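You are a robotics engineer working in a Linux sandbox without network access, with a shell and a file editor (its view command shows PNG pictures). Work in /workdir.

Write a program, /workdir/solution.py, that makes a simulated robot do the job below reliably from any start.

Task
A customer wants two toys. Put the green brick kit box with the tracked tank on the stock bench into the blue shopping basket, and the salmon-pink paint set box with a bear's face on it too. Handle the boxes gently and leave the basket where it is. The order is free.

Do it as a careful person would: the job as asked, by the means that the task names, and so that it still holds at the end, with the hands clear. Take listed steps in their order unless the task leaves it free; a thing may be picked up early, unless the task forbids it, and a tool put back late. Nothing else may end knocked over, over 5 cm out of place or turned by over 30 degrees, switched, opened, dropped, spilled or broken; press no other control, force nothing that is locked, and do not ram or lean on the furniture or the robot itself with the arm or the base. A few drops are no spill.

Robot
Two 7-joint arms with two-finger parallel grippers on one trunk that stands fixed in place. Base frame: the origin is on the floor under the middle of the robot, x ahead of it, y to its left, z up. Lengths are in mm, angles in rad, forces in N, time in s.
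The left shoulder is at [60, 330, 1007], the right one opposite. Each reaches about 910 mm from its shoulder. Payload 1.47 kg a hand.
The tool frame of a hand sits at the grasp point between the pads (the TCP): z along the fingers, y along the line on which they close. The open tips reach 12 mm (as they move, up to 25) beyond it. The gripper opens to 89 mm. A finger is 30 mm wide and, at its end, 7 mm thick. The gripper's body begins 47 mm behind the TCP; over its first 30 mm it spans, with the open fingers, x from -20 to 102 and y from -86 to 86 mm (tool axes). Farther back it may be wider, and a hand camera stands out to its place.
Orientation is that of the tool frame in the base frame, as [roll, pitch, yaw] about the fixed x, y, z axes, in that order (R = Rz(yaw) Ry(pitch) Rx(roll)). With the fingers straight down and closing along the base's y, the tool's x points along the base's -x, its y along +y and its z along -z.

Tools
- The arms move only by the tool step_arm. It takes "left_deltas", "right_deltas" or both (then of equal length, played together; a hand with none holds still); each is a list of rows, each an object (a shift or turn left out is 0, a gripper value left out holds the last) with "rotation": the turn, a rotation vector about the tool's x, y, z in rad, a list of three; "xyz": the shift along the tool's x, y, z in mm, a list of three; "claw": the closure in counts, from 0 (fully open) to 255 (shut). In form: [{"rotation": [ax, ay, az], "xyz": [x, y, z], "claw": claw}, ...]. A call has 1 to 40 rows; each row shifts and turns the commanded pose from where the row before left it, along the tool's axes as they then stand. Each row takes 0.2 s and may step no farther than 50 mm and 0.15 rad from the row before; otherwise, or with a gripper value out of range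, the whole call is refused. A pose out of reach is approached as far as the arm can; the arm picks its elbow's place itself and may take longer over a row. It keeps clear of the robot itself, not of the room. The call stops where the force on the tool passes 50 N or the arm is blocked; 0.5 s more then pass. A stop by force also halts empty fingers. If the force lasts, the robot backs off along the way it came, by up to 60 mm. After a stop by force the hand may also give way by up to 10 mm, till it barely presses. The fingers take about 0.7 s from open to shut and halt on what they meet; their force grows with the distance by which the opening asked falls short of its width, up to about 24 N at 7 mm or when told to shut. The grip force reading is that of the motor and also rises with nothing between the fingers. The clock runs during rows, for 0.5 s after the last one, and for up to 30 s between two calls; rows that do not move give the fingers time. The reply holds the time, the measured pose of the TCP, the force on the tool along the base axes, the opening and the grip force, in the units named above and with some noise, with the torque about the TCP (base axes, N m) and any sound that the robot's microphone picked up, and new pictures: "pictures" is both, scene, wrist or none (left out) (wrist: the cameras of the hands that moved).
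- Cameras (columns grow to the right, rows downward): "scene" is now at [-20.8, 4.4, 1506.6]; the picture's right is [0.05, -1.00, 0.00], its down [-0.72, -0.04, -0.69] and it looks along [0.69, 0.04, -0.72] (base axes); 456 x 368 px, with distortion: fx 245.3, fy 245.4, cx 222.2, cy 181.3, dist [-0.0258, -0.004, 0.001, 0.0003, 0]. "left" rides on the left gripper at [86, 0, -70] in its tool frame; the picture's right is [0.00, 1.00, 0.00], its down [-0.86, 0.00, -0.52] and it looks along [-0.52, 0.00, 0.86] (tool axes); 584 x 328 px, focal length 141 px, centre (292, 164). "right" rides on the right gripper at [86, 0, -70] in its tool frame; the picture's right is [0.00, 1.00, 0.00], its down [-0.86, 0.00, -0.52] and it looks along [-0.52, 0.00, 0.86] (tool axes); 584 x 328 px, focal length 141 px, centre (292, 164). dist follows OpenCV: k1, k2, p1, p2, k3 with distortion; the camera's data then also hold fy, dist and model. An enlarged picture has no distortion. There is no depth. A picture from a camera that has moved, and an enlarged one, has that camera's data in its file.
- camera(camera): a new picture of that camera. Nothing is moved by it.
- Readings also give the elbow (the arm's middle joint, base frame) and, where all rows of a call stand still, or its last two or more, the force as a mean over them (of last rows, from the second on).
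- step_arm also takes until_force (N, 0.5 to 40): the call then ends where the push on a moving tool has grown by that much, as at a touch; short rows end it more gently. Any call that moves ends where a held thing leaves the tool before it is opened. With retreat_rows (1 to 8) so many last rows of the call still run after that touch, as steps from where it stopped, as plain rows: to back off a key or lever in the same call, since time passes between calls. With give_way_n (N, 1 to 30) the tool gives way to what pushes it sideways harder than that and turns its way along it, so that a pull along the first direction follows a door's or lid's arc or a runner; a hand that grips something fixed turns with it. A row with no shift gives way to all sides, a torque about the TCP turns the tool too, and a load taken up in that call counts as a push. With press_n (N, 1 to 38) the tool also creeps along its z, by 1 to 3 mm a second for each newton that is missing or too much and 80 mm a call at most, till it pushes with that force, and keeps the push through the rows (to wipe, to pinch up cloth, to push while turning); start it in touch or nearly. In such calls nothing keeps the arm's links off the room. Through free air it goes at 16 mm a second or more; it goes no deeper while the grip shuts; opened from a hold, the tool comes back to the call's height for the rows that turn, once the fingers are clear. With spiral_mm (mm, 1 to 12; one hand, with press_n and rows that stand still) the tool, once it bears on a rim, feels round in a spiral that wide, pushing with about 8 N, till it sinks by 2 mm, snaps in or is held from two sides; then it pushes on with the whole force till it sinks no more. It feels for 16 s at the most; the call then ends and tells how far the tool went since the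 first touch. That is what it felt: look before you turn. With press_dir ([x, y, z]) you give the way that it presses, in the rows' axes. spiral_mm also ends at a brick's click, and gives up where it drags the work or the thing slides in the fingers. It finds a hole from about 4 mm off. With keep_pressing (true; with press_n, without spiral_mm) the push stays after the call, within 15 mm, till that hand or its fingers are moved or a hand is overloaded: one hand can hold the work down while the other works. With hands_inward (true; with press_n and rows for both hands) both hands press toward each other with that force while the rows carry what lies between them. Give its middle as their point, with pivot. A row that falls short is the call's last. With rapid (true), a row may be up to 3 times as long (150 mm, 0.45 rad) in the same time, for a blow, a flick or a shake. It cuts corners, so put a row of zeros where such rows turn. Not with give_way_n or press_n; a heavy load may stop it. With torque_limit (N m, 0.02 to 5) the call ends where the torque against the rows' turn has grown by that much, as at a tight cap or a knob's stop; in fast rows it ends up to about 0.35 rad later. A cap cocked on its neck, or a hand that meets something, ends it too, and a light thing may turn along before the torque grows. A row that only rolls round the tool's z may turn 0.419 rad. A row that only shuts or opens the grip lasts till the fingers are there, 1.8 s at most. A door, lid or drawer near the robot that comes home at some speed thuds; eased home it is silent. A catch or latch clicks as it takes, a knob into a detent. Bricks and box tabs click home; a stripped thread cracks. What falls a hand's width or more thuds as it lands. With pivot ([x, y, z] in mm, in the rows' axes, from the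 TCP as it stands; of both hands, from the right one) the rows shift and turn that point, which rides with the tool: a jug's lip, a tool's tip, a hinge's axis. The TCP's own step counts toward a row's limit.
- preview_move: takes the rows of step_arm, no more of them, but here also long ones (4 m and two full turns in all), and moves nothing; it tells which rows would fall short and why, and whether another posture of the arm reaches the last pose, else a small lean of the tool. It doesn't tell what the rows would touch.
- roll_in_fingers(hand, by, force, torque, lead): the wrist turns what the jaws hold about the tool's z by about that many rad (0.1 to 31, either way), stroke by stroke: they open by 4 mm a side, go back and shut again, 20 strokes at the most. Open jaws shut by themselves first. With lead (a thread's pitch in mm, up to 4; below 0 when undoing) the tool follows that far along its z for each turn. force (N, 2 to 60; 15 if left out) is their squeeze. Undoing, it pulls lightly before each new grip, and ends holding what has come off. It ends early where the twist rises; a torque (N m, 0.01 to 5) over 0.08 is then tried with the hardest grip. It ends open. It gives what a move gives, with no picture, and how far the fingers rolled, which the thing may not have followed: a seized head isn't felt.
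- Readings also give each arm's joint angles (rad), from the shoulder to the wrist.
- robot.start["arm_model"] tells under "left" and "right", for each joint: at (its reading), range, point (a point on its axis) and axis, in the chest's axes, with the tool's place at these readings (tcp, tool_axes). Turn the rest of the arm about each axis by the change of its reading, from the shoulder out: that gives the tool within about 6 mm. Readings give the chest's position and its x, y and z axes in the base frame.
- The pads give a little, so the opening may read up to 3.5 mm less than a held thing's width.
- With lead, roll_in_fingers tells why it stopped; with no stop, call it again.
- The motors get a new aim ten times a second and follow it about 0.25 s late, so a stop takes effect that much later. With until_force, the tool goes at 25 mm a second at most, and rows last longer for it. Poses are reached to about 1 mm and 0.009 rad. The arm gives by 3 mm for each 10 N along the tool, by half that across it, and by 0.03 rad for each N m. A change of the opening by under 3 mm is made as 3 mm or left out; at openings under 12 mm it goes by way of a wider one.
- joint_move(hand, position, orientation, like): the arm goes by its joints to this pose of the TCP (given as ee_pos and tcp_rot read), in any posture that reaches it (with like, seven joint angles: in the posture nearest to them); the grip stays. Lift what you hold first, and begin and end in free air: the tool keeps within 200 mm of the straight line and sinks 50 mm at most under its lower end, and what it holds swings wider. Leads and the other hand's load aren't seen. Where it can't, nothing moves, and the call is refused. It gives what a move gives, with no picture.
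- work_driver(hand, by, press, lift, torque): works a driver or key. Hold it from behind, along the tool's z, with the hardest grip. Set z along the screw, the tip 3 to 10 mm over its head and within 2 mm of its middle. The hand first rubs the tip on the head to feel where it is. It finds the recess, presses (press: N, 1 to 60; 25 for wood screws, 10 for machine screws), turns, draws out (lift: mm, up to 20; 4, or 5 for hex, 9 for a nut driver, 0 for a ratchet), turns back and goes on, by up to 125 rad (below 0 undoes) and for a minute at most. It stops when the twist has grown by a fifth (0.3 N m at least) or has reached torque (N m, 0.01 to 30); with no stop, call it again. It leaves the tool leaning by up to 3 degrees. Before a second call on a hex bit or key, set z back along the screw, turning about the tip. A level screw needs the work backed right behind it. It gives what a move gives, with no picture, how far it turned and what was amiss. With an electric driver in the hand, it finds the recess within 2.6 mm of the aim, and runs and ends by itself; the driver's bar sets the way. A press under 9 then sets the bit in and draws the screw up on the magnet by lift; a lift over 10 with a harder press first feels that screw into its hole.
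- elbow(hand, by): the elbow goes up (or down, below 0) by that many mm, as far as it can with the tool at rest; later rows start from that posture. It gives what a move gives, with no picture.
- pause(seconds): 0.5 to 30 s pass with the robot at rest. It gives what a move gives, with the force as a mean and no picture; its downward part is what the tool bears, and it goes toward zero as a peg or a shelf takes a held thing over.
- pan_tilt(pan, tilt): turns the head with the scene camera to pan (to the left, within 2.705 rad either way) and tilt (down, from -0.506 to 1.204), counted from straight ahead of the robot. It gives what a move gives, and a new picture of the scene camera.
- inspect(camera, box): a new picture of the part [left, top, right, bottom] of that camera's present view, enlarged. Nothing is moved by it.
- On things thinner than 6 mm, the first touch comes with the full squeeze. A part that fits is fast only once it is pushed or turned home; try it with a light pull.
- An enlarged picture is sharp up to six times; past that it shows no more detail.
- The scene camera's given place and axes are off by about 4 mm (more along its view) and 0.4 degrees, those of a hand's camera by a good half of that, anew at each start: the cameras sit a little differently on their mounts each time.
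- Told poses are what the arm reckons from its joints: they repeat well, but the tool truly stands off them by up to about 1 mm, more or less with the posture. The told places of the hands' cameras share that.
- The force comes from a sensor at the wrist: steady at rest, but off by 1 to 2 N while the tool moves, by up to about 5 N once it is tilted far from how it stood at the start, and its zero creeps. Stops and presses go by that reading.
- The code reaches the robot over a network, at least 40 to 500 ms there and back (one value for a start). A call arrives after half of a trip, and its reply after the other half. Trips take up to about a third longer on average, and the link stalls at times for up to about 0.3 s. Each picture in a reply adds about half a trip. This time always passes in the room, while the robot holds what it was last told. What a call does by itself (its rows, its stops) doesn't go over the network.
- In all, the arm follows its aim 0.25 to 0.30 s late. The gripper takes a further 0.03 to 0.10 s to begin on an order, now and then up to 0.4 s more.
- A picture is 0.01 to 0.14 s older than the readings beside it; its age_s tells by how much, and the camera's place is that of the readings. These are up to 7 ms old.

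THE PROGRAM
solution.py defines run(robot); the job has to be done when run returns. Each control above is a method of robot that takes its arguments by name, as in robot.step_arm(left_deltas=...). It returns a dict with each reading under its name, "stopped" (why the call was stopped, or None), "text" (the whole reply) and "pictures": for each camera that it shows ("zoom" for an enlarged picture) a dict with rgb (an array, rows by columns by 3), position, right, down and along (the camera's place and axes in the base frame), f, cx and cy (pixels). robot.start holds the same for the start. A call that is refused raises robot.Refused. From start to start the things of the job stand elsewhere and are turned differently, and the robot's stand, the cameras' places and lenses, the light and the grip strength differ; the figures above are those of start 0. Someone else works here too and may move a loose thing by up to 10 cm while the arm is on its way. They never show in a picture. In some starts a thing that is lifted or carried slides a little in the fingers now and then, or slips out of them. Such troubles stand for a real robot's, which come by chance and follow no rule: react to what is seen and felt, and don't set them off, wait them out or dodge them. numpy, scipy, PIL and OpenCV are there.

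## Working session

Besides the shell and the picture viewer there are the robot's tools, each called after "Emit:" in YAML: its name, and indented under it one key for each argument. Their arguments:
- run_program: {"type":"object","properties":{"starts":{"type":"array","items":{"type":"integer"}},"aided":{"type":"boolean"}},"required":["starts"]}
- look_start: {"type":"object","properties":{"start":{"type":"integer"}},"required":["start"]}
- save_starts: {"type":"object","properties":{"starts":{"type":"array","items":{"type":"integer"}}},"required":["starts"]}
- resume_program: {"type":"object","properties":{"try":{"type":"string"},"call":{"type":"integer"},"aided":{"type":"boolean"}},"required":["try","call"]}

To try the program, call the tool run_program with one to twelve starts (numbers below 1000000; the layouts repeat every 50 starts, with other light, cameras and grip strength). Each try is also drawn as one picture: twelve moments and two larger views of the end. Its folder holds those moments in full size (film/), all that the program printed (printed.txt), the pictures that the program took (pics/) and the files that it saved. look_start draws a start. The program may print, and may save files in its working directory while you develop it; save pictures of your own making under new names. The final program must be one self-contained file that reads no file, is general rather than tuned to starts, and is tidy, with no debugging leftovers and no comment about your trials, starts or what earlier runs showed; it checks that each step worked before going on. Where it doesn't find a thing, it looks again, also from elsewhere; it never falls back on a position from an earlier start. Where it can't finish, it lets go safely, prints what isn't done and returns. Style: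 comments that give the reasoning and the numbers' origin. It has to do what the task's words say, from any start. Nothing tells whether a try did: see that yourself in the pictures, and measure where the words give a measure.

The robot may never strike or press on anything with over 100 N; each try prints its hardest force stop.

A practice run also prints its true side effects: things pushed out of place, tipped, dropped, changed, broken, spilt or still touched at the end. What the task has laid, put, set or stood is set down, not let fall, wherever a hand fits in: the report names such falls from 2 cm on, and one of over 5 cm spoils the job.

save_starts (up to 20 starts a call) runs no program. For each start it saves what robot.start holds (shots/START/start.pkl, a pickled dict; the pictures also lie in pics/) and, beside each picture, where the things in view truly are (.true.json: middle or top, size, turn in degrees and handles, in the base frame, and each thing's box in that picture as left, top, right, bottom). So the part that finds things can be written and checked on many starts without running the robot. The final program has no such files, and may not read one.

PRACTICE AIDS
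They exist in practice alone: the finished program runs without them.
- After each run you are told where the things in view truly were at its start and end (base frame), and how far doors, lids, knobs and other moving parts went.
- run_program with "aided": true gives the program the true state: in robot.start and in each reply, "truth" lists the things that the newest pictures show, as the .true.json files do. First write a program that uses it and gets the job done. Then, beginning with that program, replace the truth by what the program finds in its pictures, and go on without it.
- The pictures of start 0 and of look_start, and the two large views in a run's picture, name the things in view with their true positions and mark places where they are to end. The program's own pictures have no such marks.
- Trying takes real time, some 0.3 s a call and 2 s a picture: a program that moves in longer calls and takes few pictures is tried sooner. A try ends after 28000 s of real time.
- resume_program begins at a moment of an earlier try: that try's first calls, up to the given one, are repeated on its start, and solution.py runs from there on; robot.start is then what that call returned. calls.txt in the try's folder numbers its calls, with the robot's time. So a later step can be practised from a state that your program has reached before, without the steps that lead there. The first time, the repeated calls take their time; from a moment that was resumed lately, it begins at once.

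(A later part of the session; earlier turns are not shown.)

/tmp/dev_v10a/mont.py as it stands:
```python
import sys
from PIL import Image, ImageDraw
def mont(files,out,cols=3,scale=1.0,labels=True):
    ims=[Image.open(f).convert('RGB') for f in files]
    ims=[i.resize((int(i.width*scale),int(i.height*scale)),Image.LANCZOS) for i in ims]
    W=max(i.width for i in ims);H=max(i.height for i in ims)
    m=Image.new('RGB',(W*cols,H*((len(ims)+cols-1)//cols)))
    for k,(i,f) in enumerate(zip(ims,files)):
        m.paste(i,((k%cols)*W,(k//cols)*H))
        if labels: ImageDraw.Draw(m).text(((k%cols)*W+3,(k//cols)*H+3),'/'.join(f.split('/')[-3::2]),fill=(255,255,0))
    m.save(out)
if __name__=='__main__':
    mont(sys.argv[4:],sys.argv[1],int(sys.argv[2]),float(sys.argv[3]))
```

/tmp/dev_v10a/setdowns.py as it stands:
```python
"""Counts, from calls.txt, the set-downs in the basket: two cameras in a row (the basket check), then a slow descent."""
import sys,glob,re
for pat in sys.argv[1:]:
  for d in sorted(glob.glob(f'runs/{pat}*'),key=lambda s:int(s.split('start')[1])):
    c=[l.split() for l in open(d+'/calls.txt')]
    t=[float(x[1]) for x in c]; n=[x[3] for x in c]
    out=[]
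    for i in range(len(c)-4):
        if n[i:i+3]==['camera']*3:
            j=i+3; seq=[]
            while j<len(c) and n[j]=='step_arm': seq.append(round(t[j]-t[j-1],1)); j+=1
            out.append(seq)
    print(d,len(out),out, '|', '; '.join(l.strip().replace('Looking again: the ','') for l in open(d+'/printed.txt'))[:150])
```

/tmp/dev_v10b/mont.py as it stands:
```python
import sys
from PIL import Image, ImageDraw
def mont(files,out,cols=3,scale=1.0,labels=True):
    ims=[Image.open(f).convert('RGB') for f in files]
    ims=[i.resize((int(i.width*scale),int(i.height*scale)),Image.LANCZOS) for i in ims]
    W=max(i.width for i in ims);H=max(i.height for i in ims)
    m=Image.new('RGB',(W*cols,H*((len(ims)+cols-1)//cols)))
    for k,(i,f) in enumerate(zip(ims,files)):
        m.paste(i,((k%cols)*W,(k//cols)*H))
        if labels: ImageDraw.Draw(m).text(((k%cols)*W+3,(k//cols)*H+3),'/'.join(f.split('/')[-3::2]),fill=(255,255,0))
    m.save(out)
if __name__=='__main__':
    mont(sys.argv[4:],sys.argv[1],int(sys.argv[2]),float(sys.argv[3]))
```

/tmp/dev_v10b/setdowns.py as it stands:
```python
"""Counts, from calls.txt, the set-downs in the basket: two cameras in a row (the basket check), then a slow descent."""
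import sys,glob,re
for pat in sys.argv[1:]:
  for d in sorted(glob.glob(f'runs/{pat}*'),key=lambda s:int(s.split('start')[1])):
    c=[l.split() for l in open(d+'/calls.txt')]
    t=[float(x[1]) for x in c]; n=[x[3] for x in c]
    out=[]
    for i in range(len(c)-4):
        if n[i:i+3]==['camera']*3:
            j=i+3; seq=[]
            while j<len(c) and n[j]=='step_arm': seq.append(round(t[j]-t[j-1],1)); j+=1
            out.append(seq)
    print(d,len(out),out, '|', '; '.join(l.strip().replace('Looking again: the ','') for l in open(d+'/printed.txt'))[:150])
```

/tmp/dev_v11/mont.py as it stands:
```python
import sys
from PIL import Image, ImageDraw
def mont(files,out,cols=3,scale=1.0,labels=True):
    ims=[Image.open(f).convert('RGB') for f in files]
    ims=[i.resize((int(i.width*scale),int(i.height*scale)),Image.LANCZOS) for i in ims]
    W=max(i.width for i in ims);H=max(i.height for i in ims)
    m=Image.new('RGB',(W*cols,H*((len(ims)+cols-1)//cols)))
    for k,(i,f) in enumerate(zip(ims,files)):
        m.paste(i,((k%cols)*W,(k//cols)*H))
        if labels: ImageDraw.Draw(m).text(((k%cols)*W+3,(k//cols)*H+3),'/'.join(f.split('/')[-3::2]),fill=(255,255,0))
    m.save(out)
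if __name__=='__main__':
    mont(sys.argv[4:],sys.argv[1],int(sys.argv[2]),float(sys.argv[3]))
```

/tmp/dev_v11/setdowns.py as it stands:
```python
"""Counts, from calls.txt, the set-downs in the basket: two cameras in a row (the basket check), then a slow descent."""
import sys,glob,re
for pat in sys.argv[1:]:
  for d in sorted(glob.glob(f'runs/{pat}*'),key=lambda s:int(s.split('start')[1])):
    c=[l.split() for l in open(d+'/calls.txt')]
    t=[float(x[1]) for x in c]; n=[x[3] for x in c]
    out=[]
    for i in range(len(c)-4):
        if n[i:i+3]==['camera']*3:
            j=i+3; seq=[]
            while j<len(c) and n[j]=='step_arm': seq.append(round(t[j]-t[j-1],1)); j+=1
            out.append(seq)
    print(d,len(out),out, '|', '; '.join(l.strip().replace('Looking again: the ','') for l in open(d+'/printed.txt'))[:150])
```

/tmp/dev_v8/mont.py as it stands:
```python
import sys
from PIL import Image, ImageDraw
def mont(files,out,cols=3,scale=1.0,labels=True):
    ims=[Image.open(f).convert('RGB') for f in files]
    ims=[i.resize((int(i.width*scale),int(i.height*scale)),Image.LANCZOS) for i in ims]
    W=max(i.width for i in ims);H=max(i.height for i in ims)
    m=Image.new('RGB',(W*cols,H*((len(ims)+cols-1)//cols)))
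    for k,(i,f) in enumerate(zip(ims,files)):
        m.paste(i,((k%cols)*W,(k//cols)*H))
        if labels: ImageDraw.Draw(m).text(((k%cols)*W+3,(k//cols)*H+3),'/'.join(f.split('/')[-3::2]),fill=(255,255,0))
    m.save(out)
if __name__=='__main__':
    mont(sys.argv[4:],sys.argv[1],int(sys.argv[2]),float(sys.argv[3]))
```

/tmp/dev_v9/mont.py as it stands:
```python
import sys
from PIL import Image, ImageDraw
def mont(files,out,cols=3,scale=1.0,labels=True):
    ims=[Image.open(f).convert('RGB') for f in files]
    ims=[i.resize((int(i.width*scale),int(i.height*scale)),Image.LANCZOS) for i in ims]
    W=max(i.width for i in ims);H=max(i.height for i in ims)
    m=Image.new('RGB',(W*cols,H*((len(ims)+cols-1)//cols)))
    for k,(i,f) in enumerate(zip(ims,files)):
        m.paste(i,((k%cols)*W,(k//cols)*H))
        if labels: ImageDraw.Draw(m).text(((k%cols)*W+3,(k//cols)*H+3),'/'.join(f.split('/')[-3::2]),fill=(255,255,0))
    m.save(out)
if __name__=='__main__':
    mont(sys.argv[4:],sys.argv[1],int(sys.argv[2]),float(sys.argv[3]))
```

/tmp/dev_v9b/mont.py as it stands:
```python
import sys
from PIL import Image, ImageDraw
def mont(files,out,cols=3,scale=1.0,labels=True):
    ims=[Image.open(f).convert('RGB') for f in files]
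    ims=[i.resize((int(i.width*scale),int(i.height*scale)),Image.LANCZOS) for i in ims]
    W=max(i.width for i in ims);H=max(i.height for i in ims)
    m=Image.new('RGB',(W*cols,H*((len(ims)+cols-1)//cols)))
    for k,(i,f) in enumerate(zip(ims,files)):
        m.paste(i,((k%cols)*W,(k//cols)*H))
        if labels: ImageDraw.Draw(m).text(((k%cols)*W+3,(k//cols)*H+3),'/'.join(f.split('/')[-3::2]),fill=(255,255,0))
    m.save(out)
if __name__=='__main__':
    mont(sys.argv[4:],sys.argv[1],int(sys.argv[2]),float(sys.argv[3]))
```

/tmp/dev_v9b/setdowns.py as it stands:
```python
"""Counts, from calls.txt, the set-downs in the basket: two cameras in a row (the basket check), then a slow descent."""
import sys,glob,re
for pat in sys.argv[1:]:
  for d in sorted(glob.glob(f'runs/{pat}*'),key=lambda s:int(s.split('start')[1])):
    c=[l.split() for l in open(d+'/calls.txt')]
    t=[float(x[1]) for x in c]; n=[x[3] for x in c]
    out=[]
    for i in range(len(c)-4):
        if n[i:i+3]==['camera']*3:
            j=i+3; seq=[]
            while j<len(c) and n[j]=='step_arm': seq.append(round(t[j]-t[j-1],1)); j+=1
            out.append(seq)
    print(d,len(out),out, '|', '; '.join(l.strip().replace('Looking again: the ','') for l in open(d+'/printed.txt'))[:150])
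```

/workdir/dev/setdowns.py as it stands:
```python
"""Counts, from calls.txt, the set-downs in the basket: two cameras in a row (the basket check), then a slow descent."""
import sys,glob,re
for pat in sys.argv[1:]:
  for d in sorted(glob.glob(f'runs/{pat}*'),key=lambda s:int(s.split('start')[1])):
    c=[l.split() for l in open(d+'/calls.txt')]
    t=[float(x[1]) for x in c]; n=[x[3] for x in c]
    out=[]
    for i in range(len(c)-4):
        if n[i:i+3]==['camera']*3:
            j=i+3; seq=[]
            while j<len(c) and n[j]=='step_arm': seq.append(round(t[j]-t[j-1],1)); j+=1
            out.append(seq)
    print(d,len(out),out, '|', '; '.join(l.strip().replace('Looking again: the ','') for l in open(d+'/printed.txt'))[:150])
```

Emit:
run_program:
  starts: [1058,1059,1060,1061,1062,1063,1064,1065,1066,1067,1068,1069]

```text
start 1058: the program ran to its end; ended at 463 s after 115 calls; force stops 0; side effects: none; picture: runs/077_start1058/film.png
truly, at the start (base frame, mm): brick kit box middle [480.0, -346.0, 900.0], turned 25.0 degrees; shopping basket middle [650.0, -50.0, 908.0], turned 0.0 degrees; craft kit box middle [604.0, 418.0, 905.0], turned -30.0 degrees; left basket handle middle [484.0, -50.0, 1021.0], turned to -0.0 degrees (shut 0.0, open 97.0)
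truly, at the end (base frame, mm): brick kit box middle [651.0, -89.0, 903.0], turned 7.0 degrees; shopping basket middle [650.0, -50.0, 908.0], turned 0.0 degrees; craft kit box middle [590.0, 3.0, 908.0], turned 0.0 degrees
truly, parts that move: left basket handle turns from 0 (shut) to 97 (open) degrees: -0 at the start, -0 to -0 on the way, -0 at the end; right basket handle turns from 0 (shut) to 97 (open) degrees: -0 at the start, -0 to -0 on the way, -0 at the end; top bench drawer unit drawer slides from 0 (shut) to 475 (open) mm: 0 at the start, 0 to 0 on the way, 0 at the end
Looking again: the brick kit box slipped out

start 1059: the program ran to its end; ended at 233 s after 60 calls; force stops 0; side effects: none; picture: runs/077_start1059/film.png
truly, at the start (base frame, mm): brick kit box middle [816.0, -257.0, 900.0], turned 3.0 degrees; shopping basket middle [680.0, -10.0, 908.0], turned -5.0 degrees; craft kit box middle [620.0, 247.0, 905.0], turned 146.0 degrees; left basket handle middle [515.0, 3.0, 1021.0], turned to -0.0 degrees (shut 0.0, open 97.0)
truly, at the end (base frame, mm): brick kit box middle [671.0, -46.0, 903.0], turned -5.0 degrees; shopping basket middle [680.0, -10.0, 908.0], turned -5.0 degrees; craft kit box middle [620.0, 47.0, 908.0], turned 175.0 degrees
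truly, parts that move: left basket handle turns from 0 (shut) to 97 (open) degrees: -0 at the start, -0 to -0 on the way, -0 at the end; right basket handle turns from 0 (shut) to 97 (open) degrees: -0 at the start, -0 to -0 on the way, -0 at the end; top bench drawer unit drawer slides from 0 (shut) to 475 (open) mm: 0 at the start, 0 to 0 on the way, 0 at the end

start 1060: the program ran to its end; ended at 263 s after 60 calls; force stops 0; side effects: none; picture: runs/077_start1060/film.png
truly, at the start (base frame, mm): brick kit box middle [734.0, -266.0, 900.0], turned -159.0 degrees; shopping basket middle [650.0, 0.0, 908.0], turned 0.0 degrees; craft kit box middle [713.0, 294.0, 905.0], turned 80.0 degrees; left basket handle middle [484.0, 0.0, 1021.0], turned to -0.0 degrees (shut 0.0, open 97.0)
truly, at the end (base frame, mm): brick kit box middle [644.0, -36.0, 903.0], turned 179.0 degrees; shopping basket middle [650.0, 0.0, 908.0], turned 0.0 degrees; craft kit box middle [605.0, 51.0, 908.0], turned 0.0 degrees
truly, parts that move: left basket handle turns from 0 (shut) to 97 (open) degrees: -0 at the start, -0 to -0 on the way, -0 at the end; right basket handle turns from 0 (shut) to 97 (open) degrees: -0 at the start, -0 to -0 on the way, -0 at the end; top bench drawer unit drawer slides from 0 (shut) to 475 (open) mm: 0 at the start, 0 to 0 on the way, 0 at the end

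start 1061: the program ran to its end; ended at 315 s after 77 calls; force stops 0; side effects: none; picture: runs/077_start1061/film.png
truly, at the start (base frame, mm): brick kit box middle [603.0, -379.0, 900.0], turned -17.0 degrees; shopping basket middle [607.0, -17.0, 908.0], turned 175.0 degrees; craft kit box middle [412.0, 287.0, 905.0], turned -74.0 degrees; right basket handle middle [442.0, -2.0, 1021.0], turned to -0.0 degrees (shut 0.0, open 97.0)
truly, at the end (base frame, mm): brick kit box middle [609.0, -59.0, 903.0], turned -5.0 degrees; shopping basket middle [607.0, -17.0, 908.0], turned 175.0 degrees; craft kit box middle [555.0, 36.0, 908.0], turned -6.0 degrees
truly, parts that move: right basket handle turns from 0 (shut) to 97 (open) degrees: -0 at the start, -0 to -0 on the way, -0 at the end; left basket handle turns from 0 (shut) to 97 (open) degrees: -0 at the start, -0 to -0 on the way, -0 at the end; top bench drawer unit drawer slides from 0 (shut) to 475 (open) mm: 0 at the start, 0 to 0 on the way, 0 at the end
Looking again: the paint set box slipped out

start 1062: the program ran to its end; ended at 350 s after 87 calls; force stops 0; side effects: none; picture: runs/077_start1062/film.png
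truly, at the start (base frame, mm): brick kit box middle [401.0, -437.0, 900.0], turned -8.0 degrees; shopping basket middle [559.0, -58.0, 908.0], turned 4.0 degrees; craft kit box middle [441.0, 206.0, 905.0], turned -141.0 degrees; left basket handle middle [394.0, -71.0, 1021.0], turned to -0.0 degrees (shut 0.0, open 97.0)
truly, at the end (base frame, mm): brick kit box middle [569.0, -95.0, 903.0], turned 12.0 degrees; shopping basket middle [559.0, -58.0, 908.0], turned 4.0 degrees; craft kit box middle [495.0, -14.0, 908.0], turned -176.0 degrees
truly, parts that move: left basket handle turns from 0 (shut) to 97 (open) degrees: -0 at the start, -0 to -0 on the way, -0 at the end; right basket handle turns from 0 (shut) to 97 (open) degrees: -0 at the start, -0 to -0 on the way, -0 at the end; top bench drawer unit drawer slides from 0 (shut) to 475 (open) mm: 0 at the start, 0 to 0 on the way, 0 at the end
Looking again: the brick kit box didn't come up

start 1063: the program ran to its end; ended at 250 s after 60 calls; force stops 0; side effects: none; picture: runs/077_start1063/film.png
truly, at the start (base frame, mm): brick kit box middle [723.0, -333.0, 900.0], turned 20.0 degrees; shopping basket middle [665.0, -54.0, 908.0], turned -8.0 degrees; craft kit box middle [784.0, 198.0, 905.0], turned 12.0 degrees; left basket handle middle [501.0, -30.0, 1021.0], turned to -0.0 degrees (shut 0.0, open 97.0)
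truly, at the end (base frame, mm): brick kit box middle [659.0, -93.0, 903.0], turned -1.0 degrees; shopping basket middle [665.0, -54.0, 908.0], turned -8.0 degrees; craft kit box middle [616.0, 5.0, 908.0], turned -9.0 degrees
truly, parts that move: left basket handle turns from 0 (shut) to 97 (open) degrees: -0 at the start, -0 to -0 on the way, -0 at the end; right basket handle turns from 0 (shut) to 97 (open) degrees: -0 at the start, -0 to -0 on the way, -0 at the end; top bench drawer unit drawer slides from 0 (shut) to 475 (open) mm: 0 at the start, 0 to 0 on the way, 0 at the end

start 1064: the program ran to its end; ended at 237 s after 60 calls; force stops 0; side effects: none; picture: runs/077_start1064/film.png
truly, at the start (base frame, mm): brick kit box middle [772.0, -294.0, 900.0], turned -169.0 degrees; shopping basket middle [772.0, 111.0, 908.0], turned -83.0 degrees; craft kit box middle [489.0, 284.0, 905.0], turned -26.0 degrees
truly, at the end (base frame, mm): brick kit box middle [778.0, 88.0, 903.0], turned -112.0 degrees; shopping basket middle [772.0, 111.0, 908.0], turned -83.0 degrees; craft kit box middle [718.0, 176.0, 908.0], turned -97.0 degrees
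truly, parts that move: right basket handle turns from 0 (shut) to 97 (open) degrees: -0 at the start, -0 to -0 on the way, -0 at the end; left basket handle turns from 0 (shut) to 97 (open) degrees: -0 at the start, -0 to -0 on the way, -0 at the end; top bench drawer unit drawer slides from 0 (shut) to 475 (open) mm: 0 at the start, 0 to 0 on the way, 0 at the end

start 1065: the program ran to its end; ended at 408 s after 104 calls; force stops 0; side effects: none; picture: runs/077_start1065/film.png
truly, at the start (base frame, mm): brick kit box middle [663.0, -287.0, 900.0], turned 170.0 degrees; shopping basket middle [700.0, -50.0, 908.0], turned 0.0 degrees; craft kit box middle [481.0, 326.0, 905.0], turned 98.0 degrees; left basket handle middle [534.0, -50.0, 1021.0], turned to -0.0 degrees (shut 0.0, open 97.0)
truly, at the end (base frame, mm): brick kit box middle [690.0, -100.0, 903.0], turned -180.0 degrees; shopping basket middle [700.0, -50.0, 908.0], turned 0.0 degrees; craft kit box middle [647.0, -10.0, 908.0], turned 180.0 degrees
truly, parts that move: left basket handle turns from 0 (shut) to 97 (open) degrees: -0 at the start, -0 to -0 on the way, -0 at the end; right basket handle turns from 0 (shut) to 97 (open) degrees: -0 at the start, -0 to -0 on the way, -0 at the end; top bench drawer unit drawer slides from 0 (shut) to 475 (open) mm: 0 at the start, 0 to 0 on the way, 0 at the end
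Looking again: the paint set box slipped out
Looking again: the paint set box didn't come up

start 1066: the program ran to its end; ended at 252 s after 60 calls; force stops 0; side effects: none; picture: runs/077_start1066/film.png
truly, at the start (base frame, mm): brick kit box middle [561.0, -201.0, 900.0], turned -13.0 degrees; shopping basket middle [397.0, 170.0, 908.0], turned -87.0 degrees; craft kit box middle [754.0, 319.0, 905.0], turned -67.0 degrees; right basket handle middle [407.0, 4.0, 1021.0], turned to -0.0 degrees (shut 0.0, open 97.0); left basket handle middle [387.0, 335.0, 1021.0], turned to -0.0 degrees (shut 0.0, open 97.0)
truly, at the end (base frame, mm): brick kit box middle [364.0, 161.0, 903.0], turned 102.0 degrees; shopping basket middle [397.0, 170.0, 908.0], turned -87.0 degrees; craft kit box middle [445.0, 232.0, 908.0], turned -86.0 degrees; left basket handle middle [387.0, 335.0, 1021.0], turned to -0.0 degrees (shut 0.0, open 97.0)
truly, parts that move: right basket handle turns from 0 (shut) to 97 (open) degrees: -0 at the start, -0 to -0 on the way, -0 at the end; left basket handle turns from 0 (shut) to 97 (open) degrees: -0 at the start, -0 to -0 on the way, -0 at the end; top bench drawer unit drawer slides from 0 (shut) to 475 (open) mm: 0 at the start, 0 to 0 on the way, 0 at the end

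start 1067: the program ran to its end; ended at 235 s after 60 calls; force stops 0; side effects: none; picture: runs/077_start1067/film.png
truly, at the start (base frame, mm): brick kit box middle [741.0, -322.0, 900.0], turned -39.0 degrees; shopping basket middle [605.0, -24.0, 908.0], turned 177.0 degrees; craft kit box middle [545.0, 345.0, 905.0], turned -31.0 degrees; right basket handle middle [439.0, -15.0, 1021.0], turned to -0.0 degrees (shut 0.0, open 97.0); sticky hand toy middle [455.0, -520.0, 814.0], turned -90.0 degrees
truly, at the end (base frame, mm): brick kit box middle [607.0, -66.0, 903.0], turned 5.0 degrees; shopping basket middle [605.0, -24.0, 908.0], turned 177.0 degrees; craft kit box middle [550.0, 28.0, 908.0], turned -3.0 degrees
truly, parts that move: right basket handle turns from 0 (shut) to 97 (open) degrees: -0 at the start, -0 to -0 on the way, -0 at the end; left basket handle turns from 0 (shut) to 97 (open) degrees: -0 at the start, -0 to -0 on the way, -0 at the end; top bench drawer unit drawer slides from 0 (shut) to 475 (open) mm: 0 at the start, 0 to 0 on the way, 0 at the end

start 1068: the program ran to its end; ended at 627 s after 179 calls; force stops 0; side effects: none; picture: runs/077_start1068/film.png
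truly, at the start (base frame, mm): brick kit box middle [506.0, -297.0, 900.0], turned 159.0 degrees; shopping basket middle [632.0, 26.0, 908.0], turned -4.0 degrees; craft kit box middle [506.0, 263.0, 905.0], turned 171.0 degrees; left basket handle middle [466.0, 37.0, 1021.0], turned to -0.0 degrees (shut 0.0, open 97.0)
truly, at the end (base frame, mm): brick kit box middle [634.0, -11.0, 903.0], turned -176.0 degrees; shopping basket middle [632.0, 26.0, 908.0], turned -4.0 degrees; craft kit box middle [577.0, 83.0, 908.0], turned 177.0 degrees
truly, parts that move: left basket handle turns from 0 (shut) to 97 (open) degrees: -0 at the start, -0 to -0 on the way, -0 at the end; right basket handle turns from 0 (shut) to 97 (open) degrees: -0 at the start, -0 to -0 on the way, -0 at the end; top bench drawer unit drawer slides from 0 (shut) to 475 (open) mm: 0 at the start, 0 to 0 on the way, 0 at the end; second bench drawer unit drawer slides from 0 (shut) to 475 (open) mm: 0 at the start, 0 to 0 on the way, 0 at the end
Looking again: the brick kit box slipped out
Looking again: the brick kit box slipped out
Looking again: the paint set box has slid to the fingers' ends
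Looking again: the paint set box slipped out
Looking again: the paint set box slipped out
Looking again: the paint set box didn't come up

start 1069: the program ran to its end; ended at 743 s after 178 calls; force stops 0; side effects: none; picture: runs/077_start1069/film.png
truly, at the start (base frame, mm): brick kit box middle [591.0, -451.0, 900.0], turned -7.0 degrees; shopping basket middle [683.0, -69.0, 908.0], turned 177.0 degrees; craft kit box middle [670.0, 293.0, 905.0], turned -79.0 degrees; right basket handle middle [517.0, -61.0, 1021.0], turned to -0.0 degrees (shut 0.0, open 97.0)
truly, at the end (base frame, mm): brick kit box middle [677.0, -106.0, 903.0], turned 5.0 degrees; shopping basket middle [683.0, -69.0, 908.0], turned 177.0 degrees; craft kit box middle [649.0, -29.0, 908.0], turned -179.0 degrees
truly, parts that move: right basket handle turns from 0 (shut) to 97 (open) degrees: -0 at the start, -0 to -0 on the way, -0 at the end; left basket handle turns from 0 (shut) to 97 (open) degrees: -0 at the start, -0 to -0 on the way, -0 at the end; top bench drawer unit drawer slides from 0 (shut) to 475 (open) mm: 0 at the start, 0 to 0 on the way, 0 at the end; second bench drawer unit drawer slides from 0 (shut) to 475 (open) mm: 0 at the start, 0 to 0 on the way, 0 at the end
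Looking again: the brick kit box slipped out
Looking again: the paint set box slipped out
Looking again: the paint set box slipped out
```

```bash
cd /workdir; python3 dev/setdowns.py 077 | cut -c1-330
```

```text
runs/077_start1058 2 [[12.5, 1.3, 1.6, 1.4, 1.5, 4.6], [12.6, 1.2, 1.7, 1.4, 1.4, 4.7]] | brick kit box slipped out
runs/077_start1059 2 [[12.2, 1.1, 1.6, 1.0, 1.0, 4.4], [12.5, 1.4, 1.4, 1.0, 1.2, 4.5]] | 
runs/077_start1060 2 [[12.6, 1.5, 1.9, 1.6, 1.3, 4.9], [12.7, 1.3, 2.1, 1.3, 1.4, 4.8]] | 
runs/077_start1061 2 [[12.5, 1.2, 1.6, 1.2, 1.3, 4.6], [12.4, 1.2, 1.8, 1.2, 1.3, 4.6]] | paint set box slipped out
runs/077_start1062 2 [[12.2, 1.1, 1.6, 1.3, 1.1, 4.5], [11.9, 1.1, 1.2, 1.7, 1.2, 1.1, 4.6]] | brick kit box didn't come up
runs/077_start1063 2 [[12.3, 1.3, 1.8, 1.3, 1.3, 4.7], [12.5, 1.3, 1.6, 1.2, 1.3, 4.6]] | 
runs/077_start1064 2 [[13.1, 1.0, 1.6, 1.2, 0.9, 4.4], [12.3, 1.0, 1.6, 2.0, 2.0, 4.4]] | 
runs/077_start1065 2 [[14.6, 1.2, 1.8, 1.1, 1.1, 4.5], [12.0, 1.2, 1.5, 1.1, 1.1, 4.6]] | paint set box slipped out; paint set box didn't come up
runs/077_start1066 2 [[12.1, 1.1, 1.6, 1.1, 1.2, 4.5], [12.2, 1.2, 1.6, 1.1, 1.2, 4.5]] | 
runs/077_start1067 2 [[12.1, 1.0, 1.4, 1.2, 1.0, 4.4], [12.2, 1.0, 1.4, 1.1, 1.0, 4.4]] | 
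runs/077_start1068 2 [[11.6, 1.1, 1.6, 1.0, 1.1, 4.4], [12.1, 1.1, 1.4, 1.0, 1.1, 4.4]] | brick kit box slipped out; brick kit box slipped out; paint set box has slid to the fingers' ends; paint set box slipped out; paint set box slipped ou
runs/077_start1069 2 [[12.2, 1.2, 1.7, 1.2, 1.2, 4.6], [9.4, 1.9, 1.0, 1.8, 4.7]] | brick kit box slipped out; paint set box slipped out; paint set box slipped out
```

```bash
cd /workdir; python3 dev/mont.py /tmp/a.png 4 0.72 $(for d in runs/077_*; do ls $d/film/* | tail -1; done); tail -22 runs/077_start1069/calls.txt | tr '\n' ';'
```

```text
157 680.6 s step_arm;158 684.0 s step_arm;159 684.4 s camera;160 686.6 s step_arm;161 686.9 s camera;162 688.6 s step_arm;163 692.2 s step_arm;164 692.6 s camera;165 696.8 s step_arm;166 697.1 s camera;167 698.0 s camera;168 698.6 s camera;169 708.0 s step_arm;170 709.9 s step_arm;171 710.9 s step_arm;172 712.7 s step_arm;173 717.4 s step_arm;174 718.5 s joint_move;175 719.8 s pan_tilt;176 725.3 s step_arm;177 725.6 s camera;178 742.8 s joint_move;
```

View /tmp/a.png

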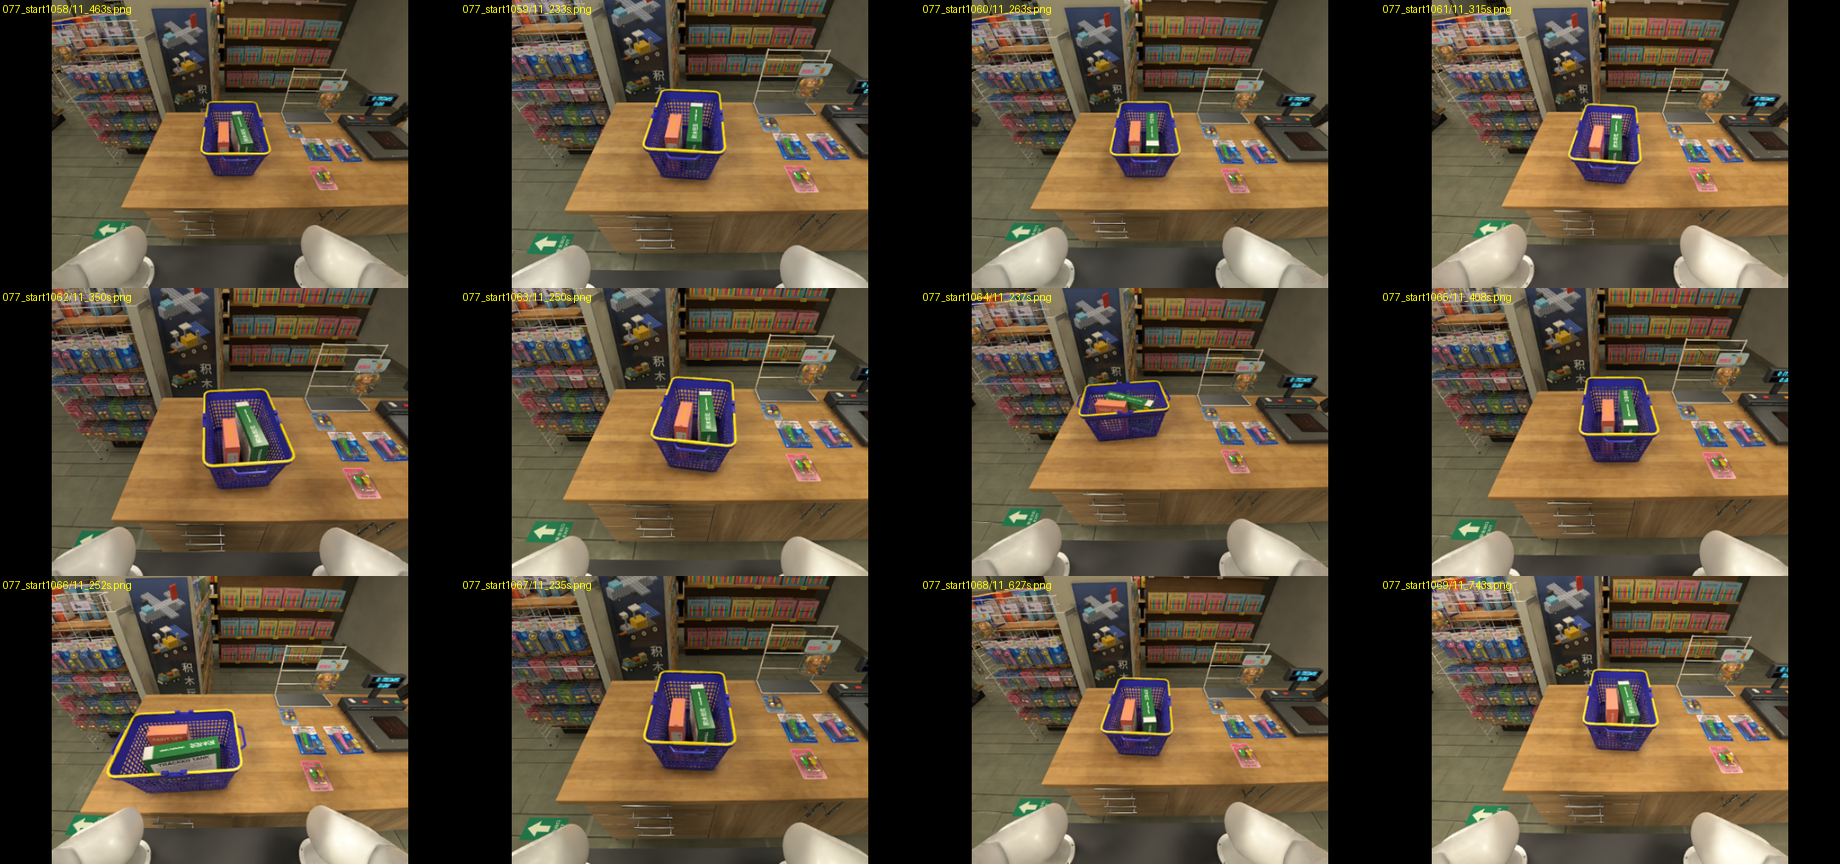

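View /workdir/runs/077_start1069/film.png

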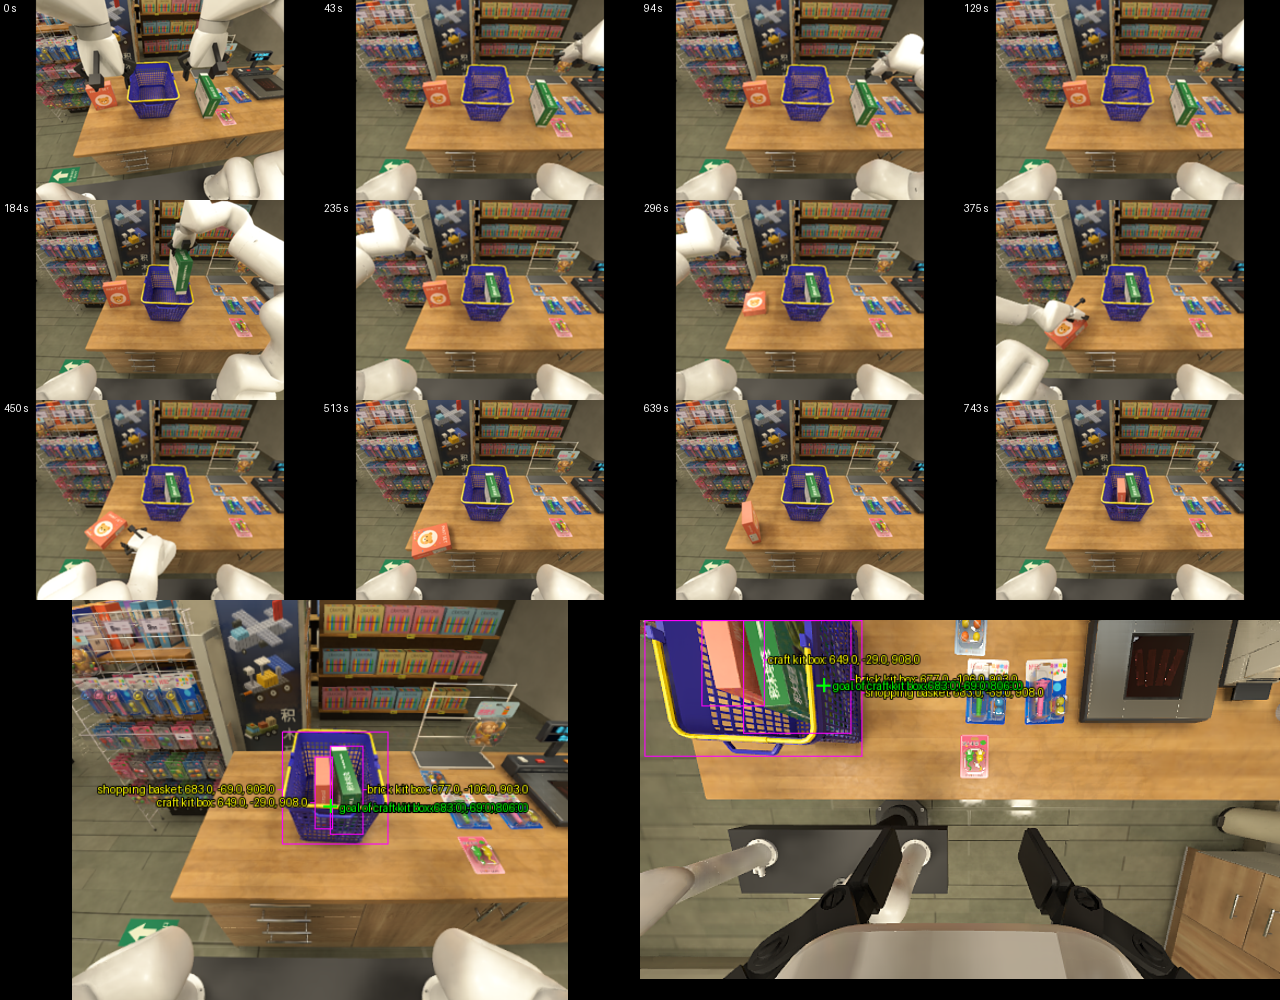

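```bash
cd /workdir && cmp solution.py /tmp/final_v11.py && echo "same as the last-run build" && python3 -m py_compile solution.py && wc -l solution.py && grep -nE "open\(|pickle|truth|imwrite|\.save\(" solution.py; ls -dt /workdir/*/ | head; ls -d /workdir/*/077* 2>/dev/null
```

```text
same as the last-run build
1593 solution.py
/workdir/__pycache__/
/workdir/runs/
/workdir/dev/
/workdir/pics/
/workdir/shots/
/workdir/start0/
/workdir/runs/077_start1058
/workdir/runs/077_start1059
/workdir/runs/077_start1060
/workdir/runs/077_start1061
/workdir/runs/077_start1062
/workdir/runs/077_start1063
/workdir/runs/077_start1064
/workdir/runs/077_start1065
/workdir/runs/077_start1066
/workdir/runs/077_start1067
/workdir/runs/077_start1068
/workdir/runs/077_start1069
```

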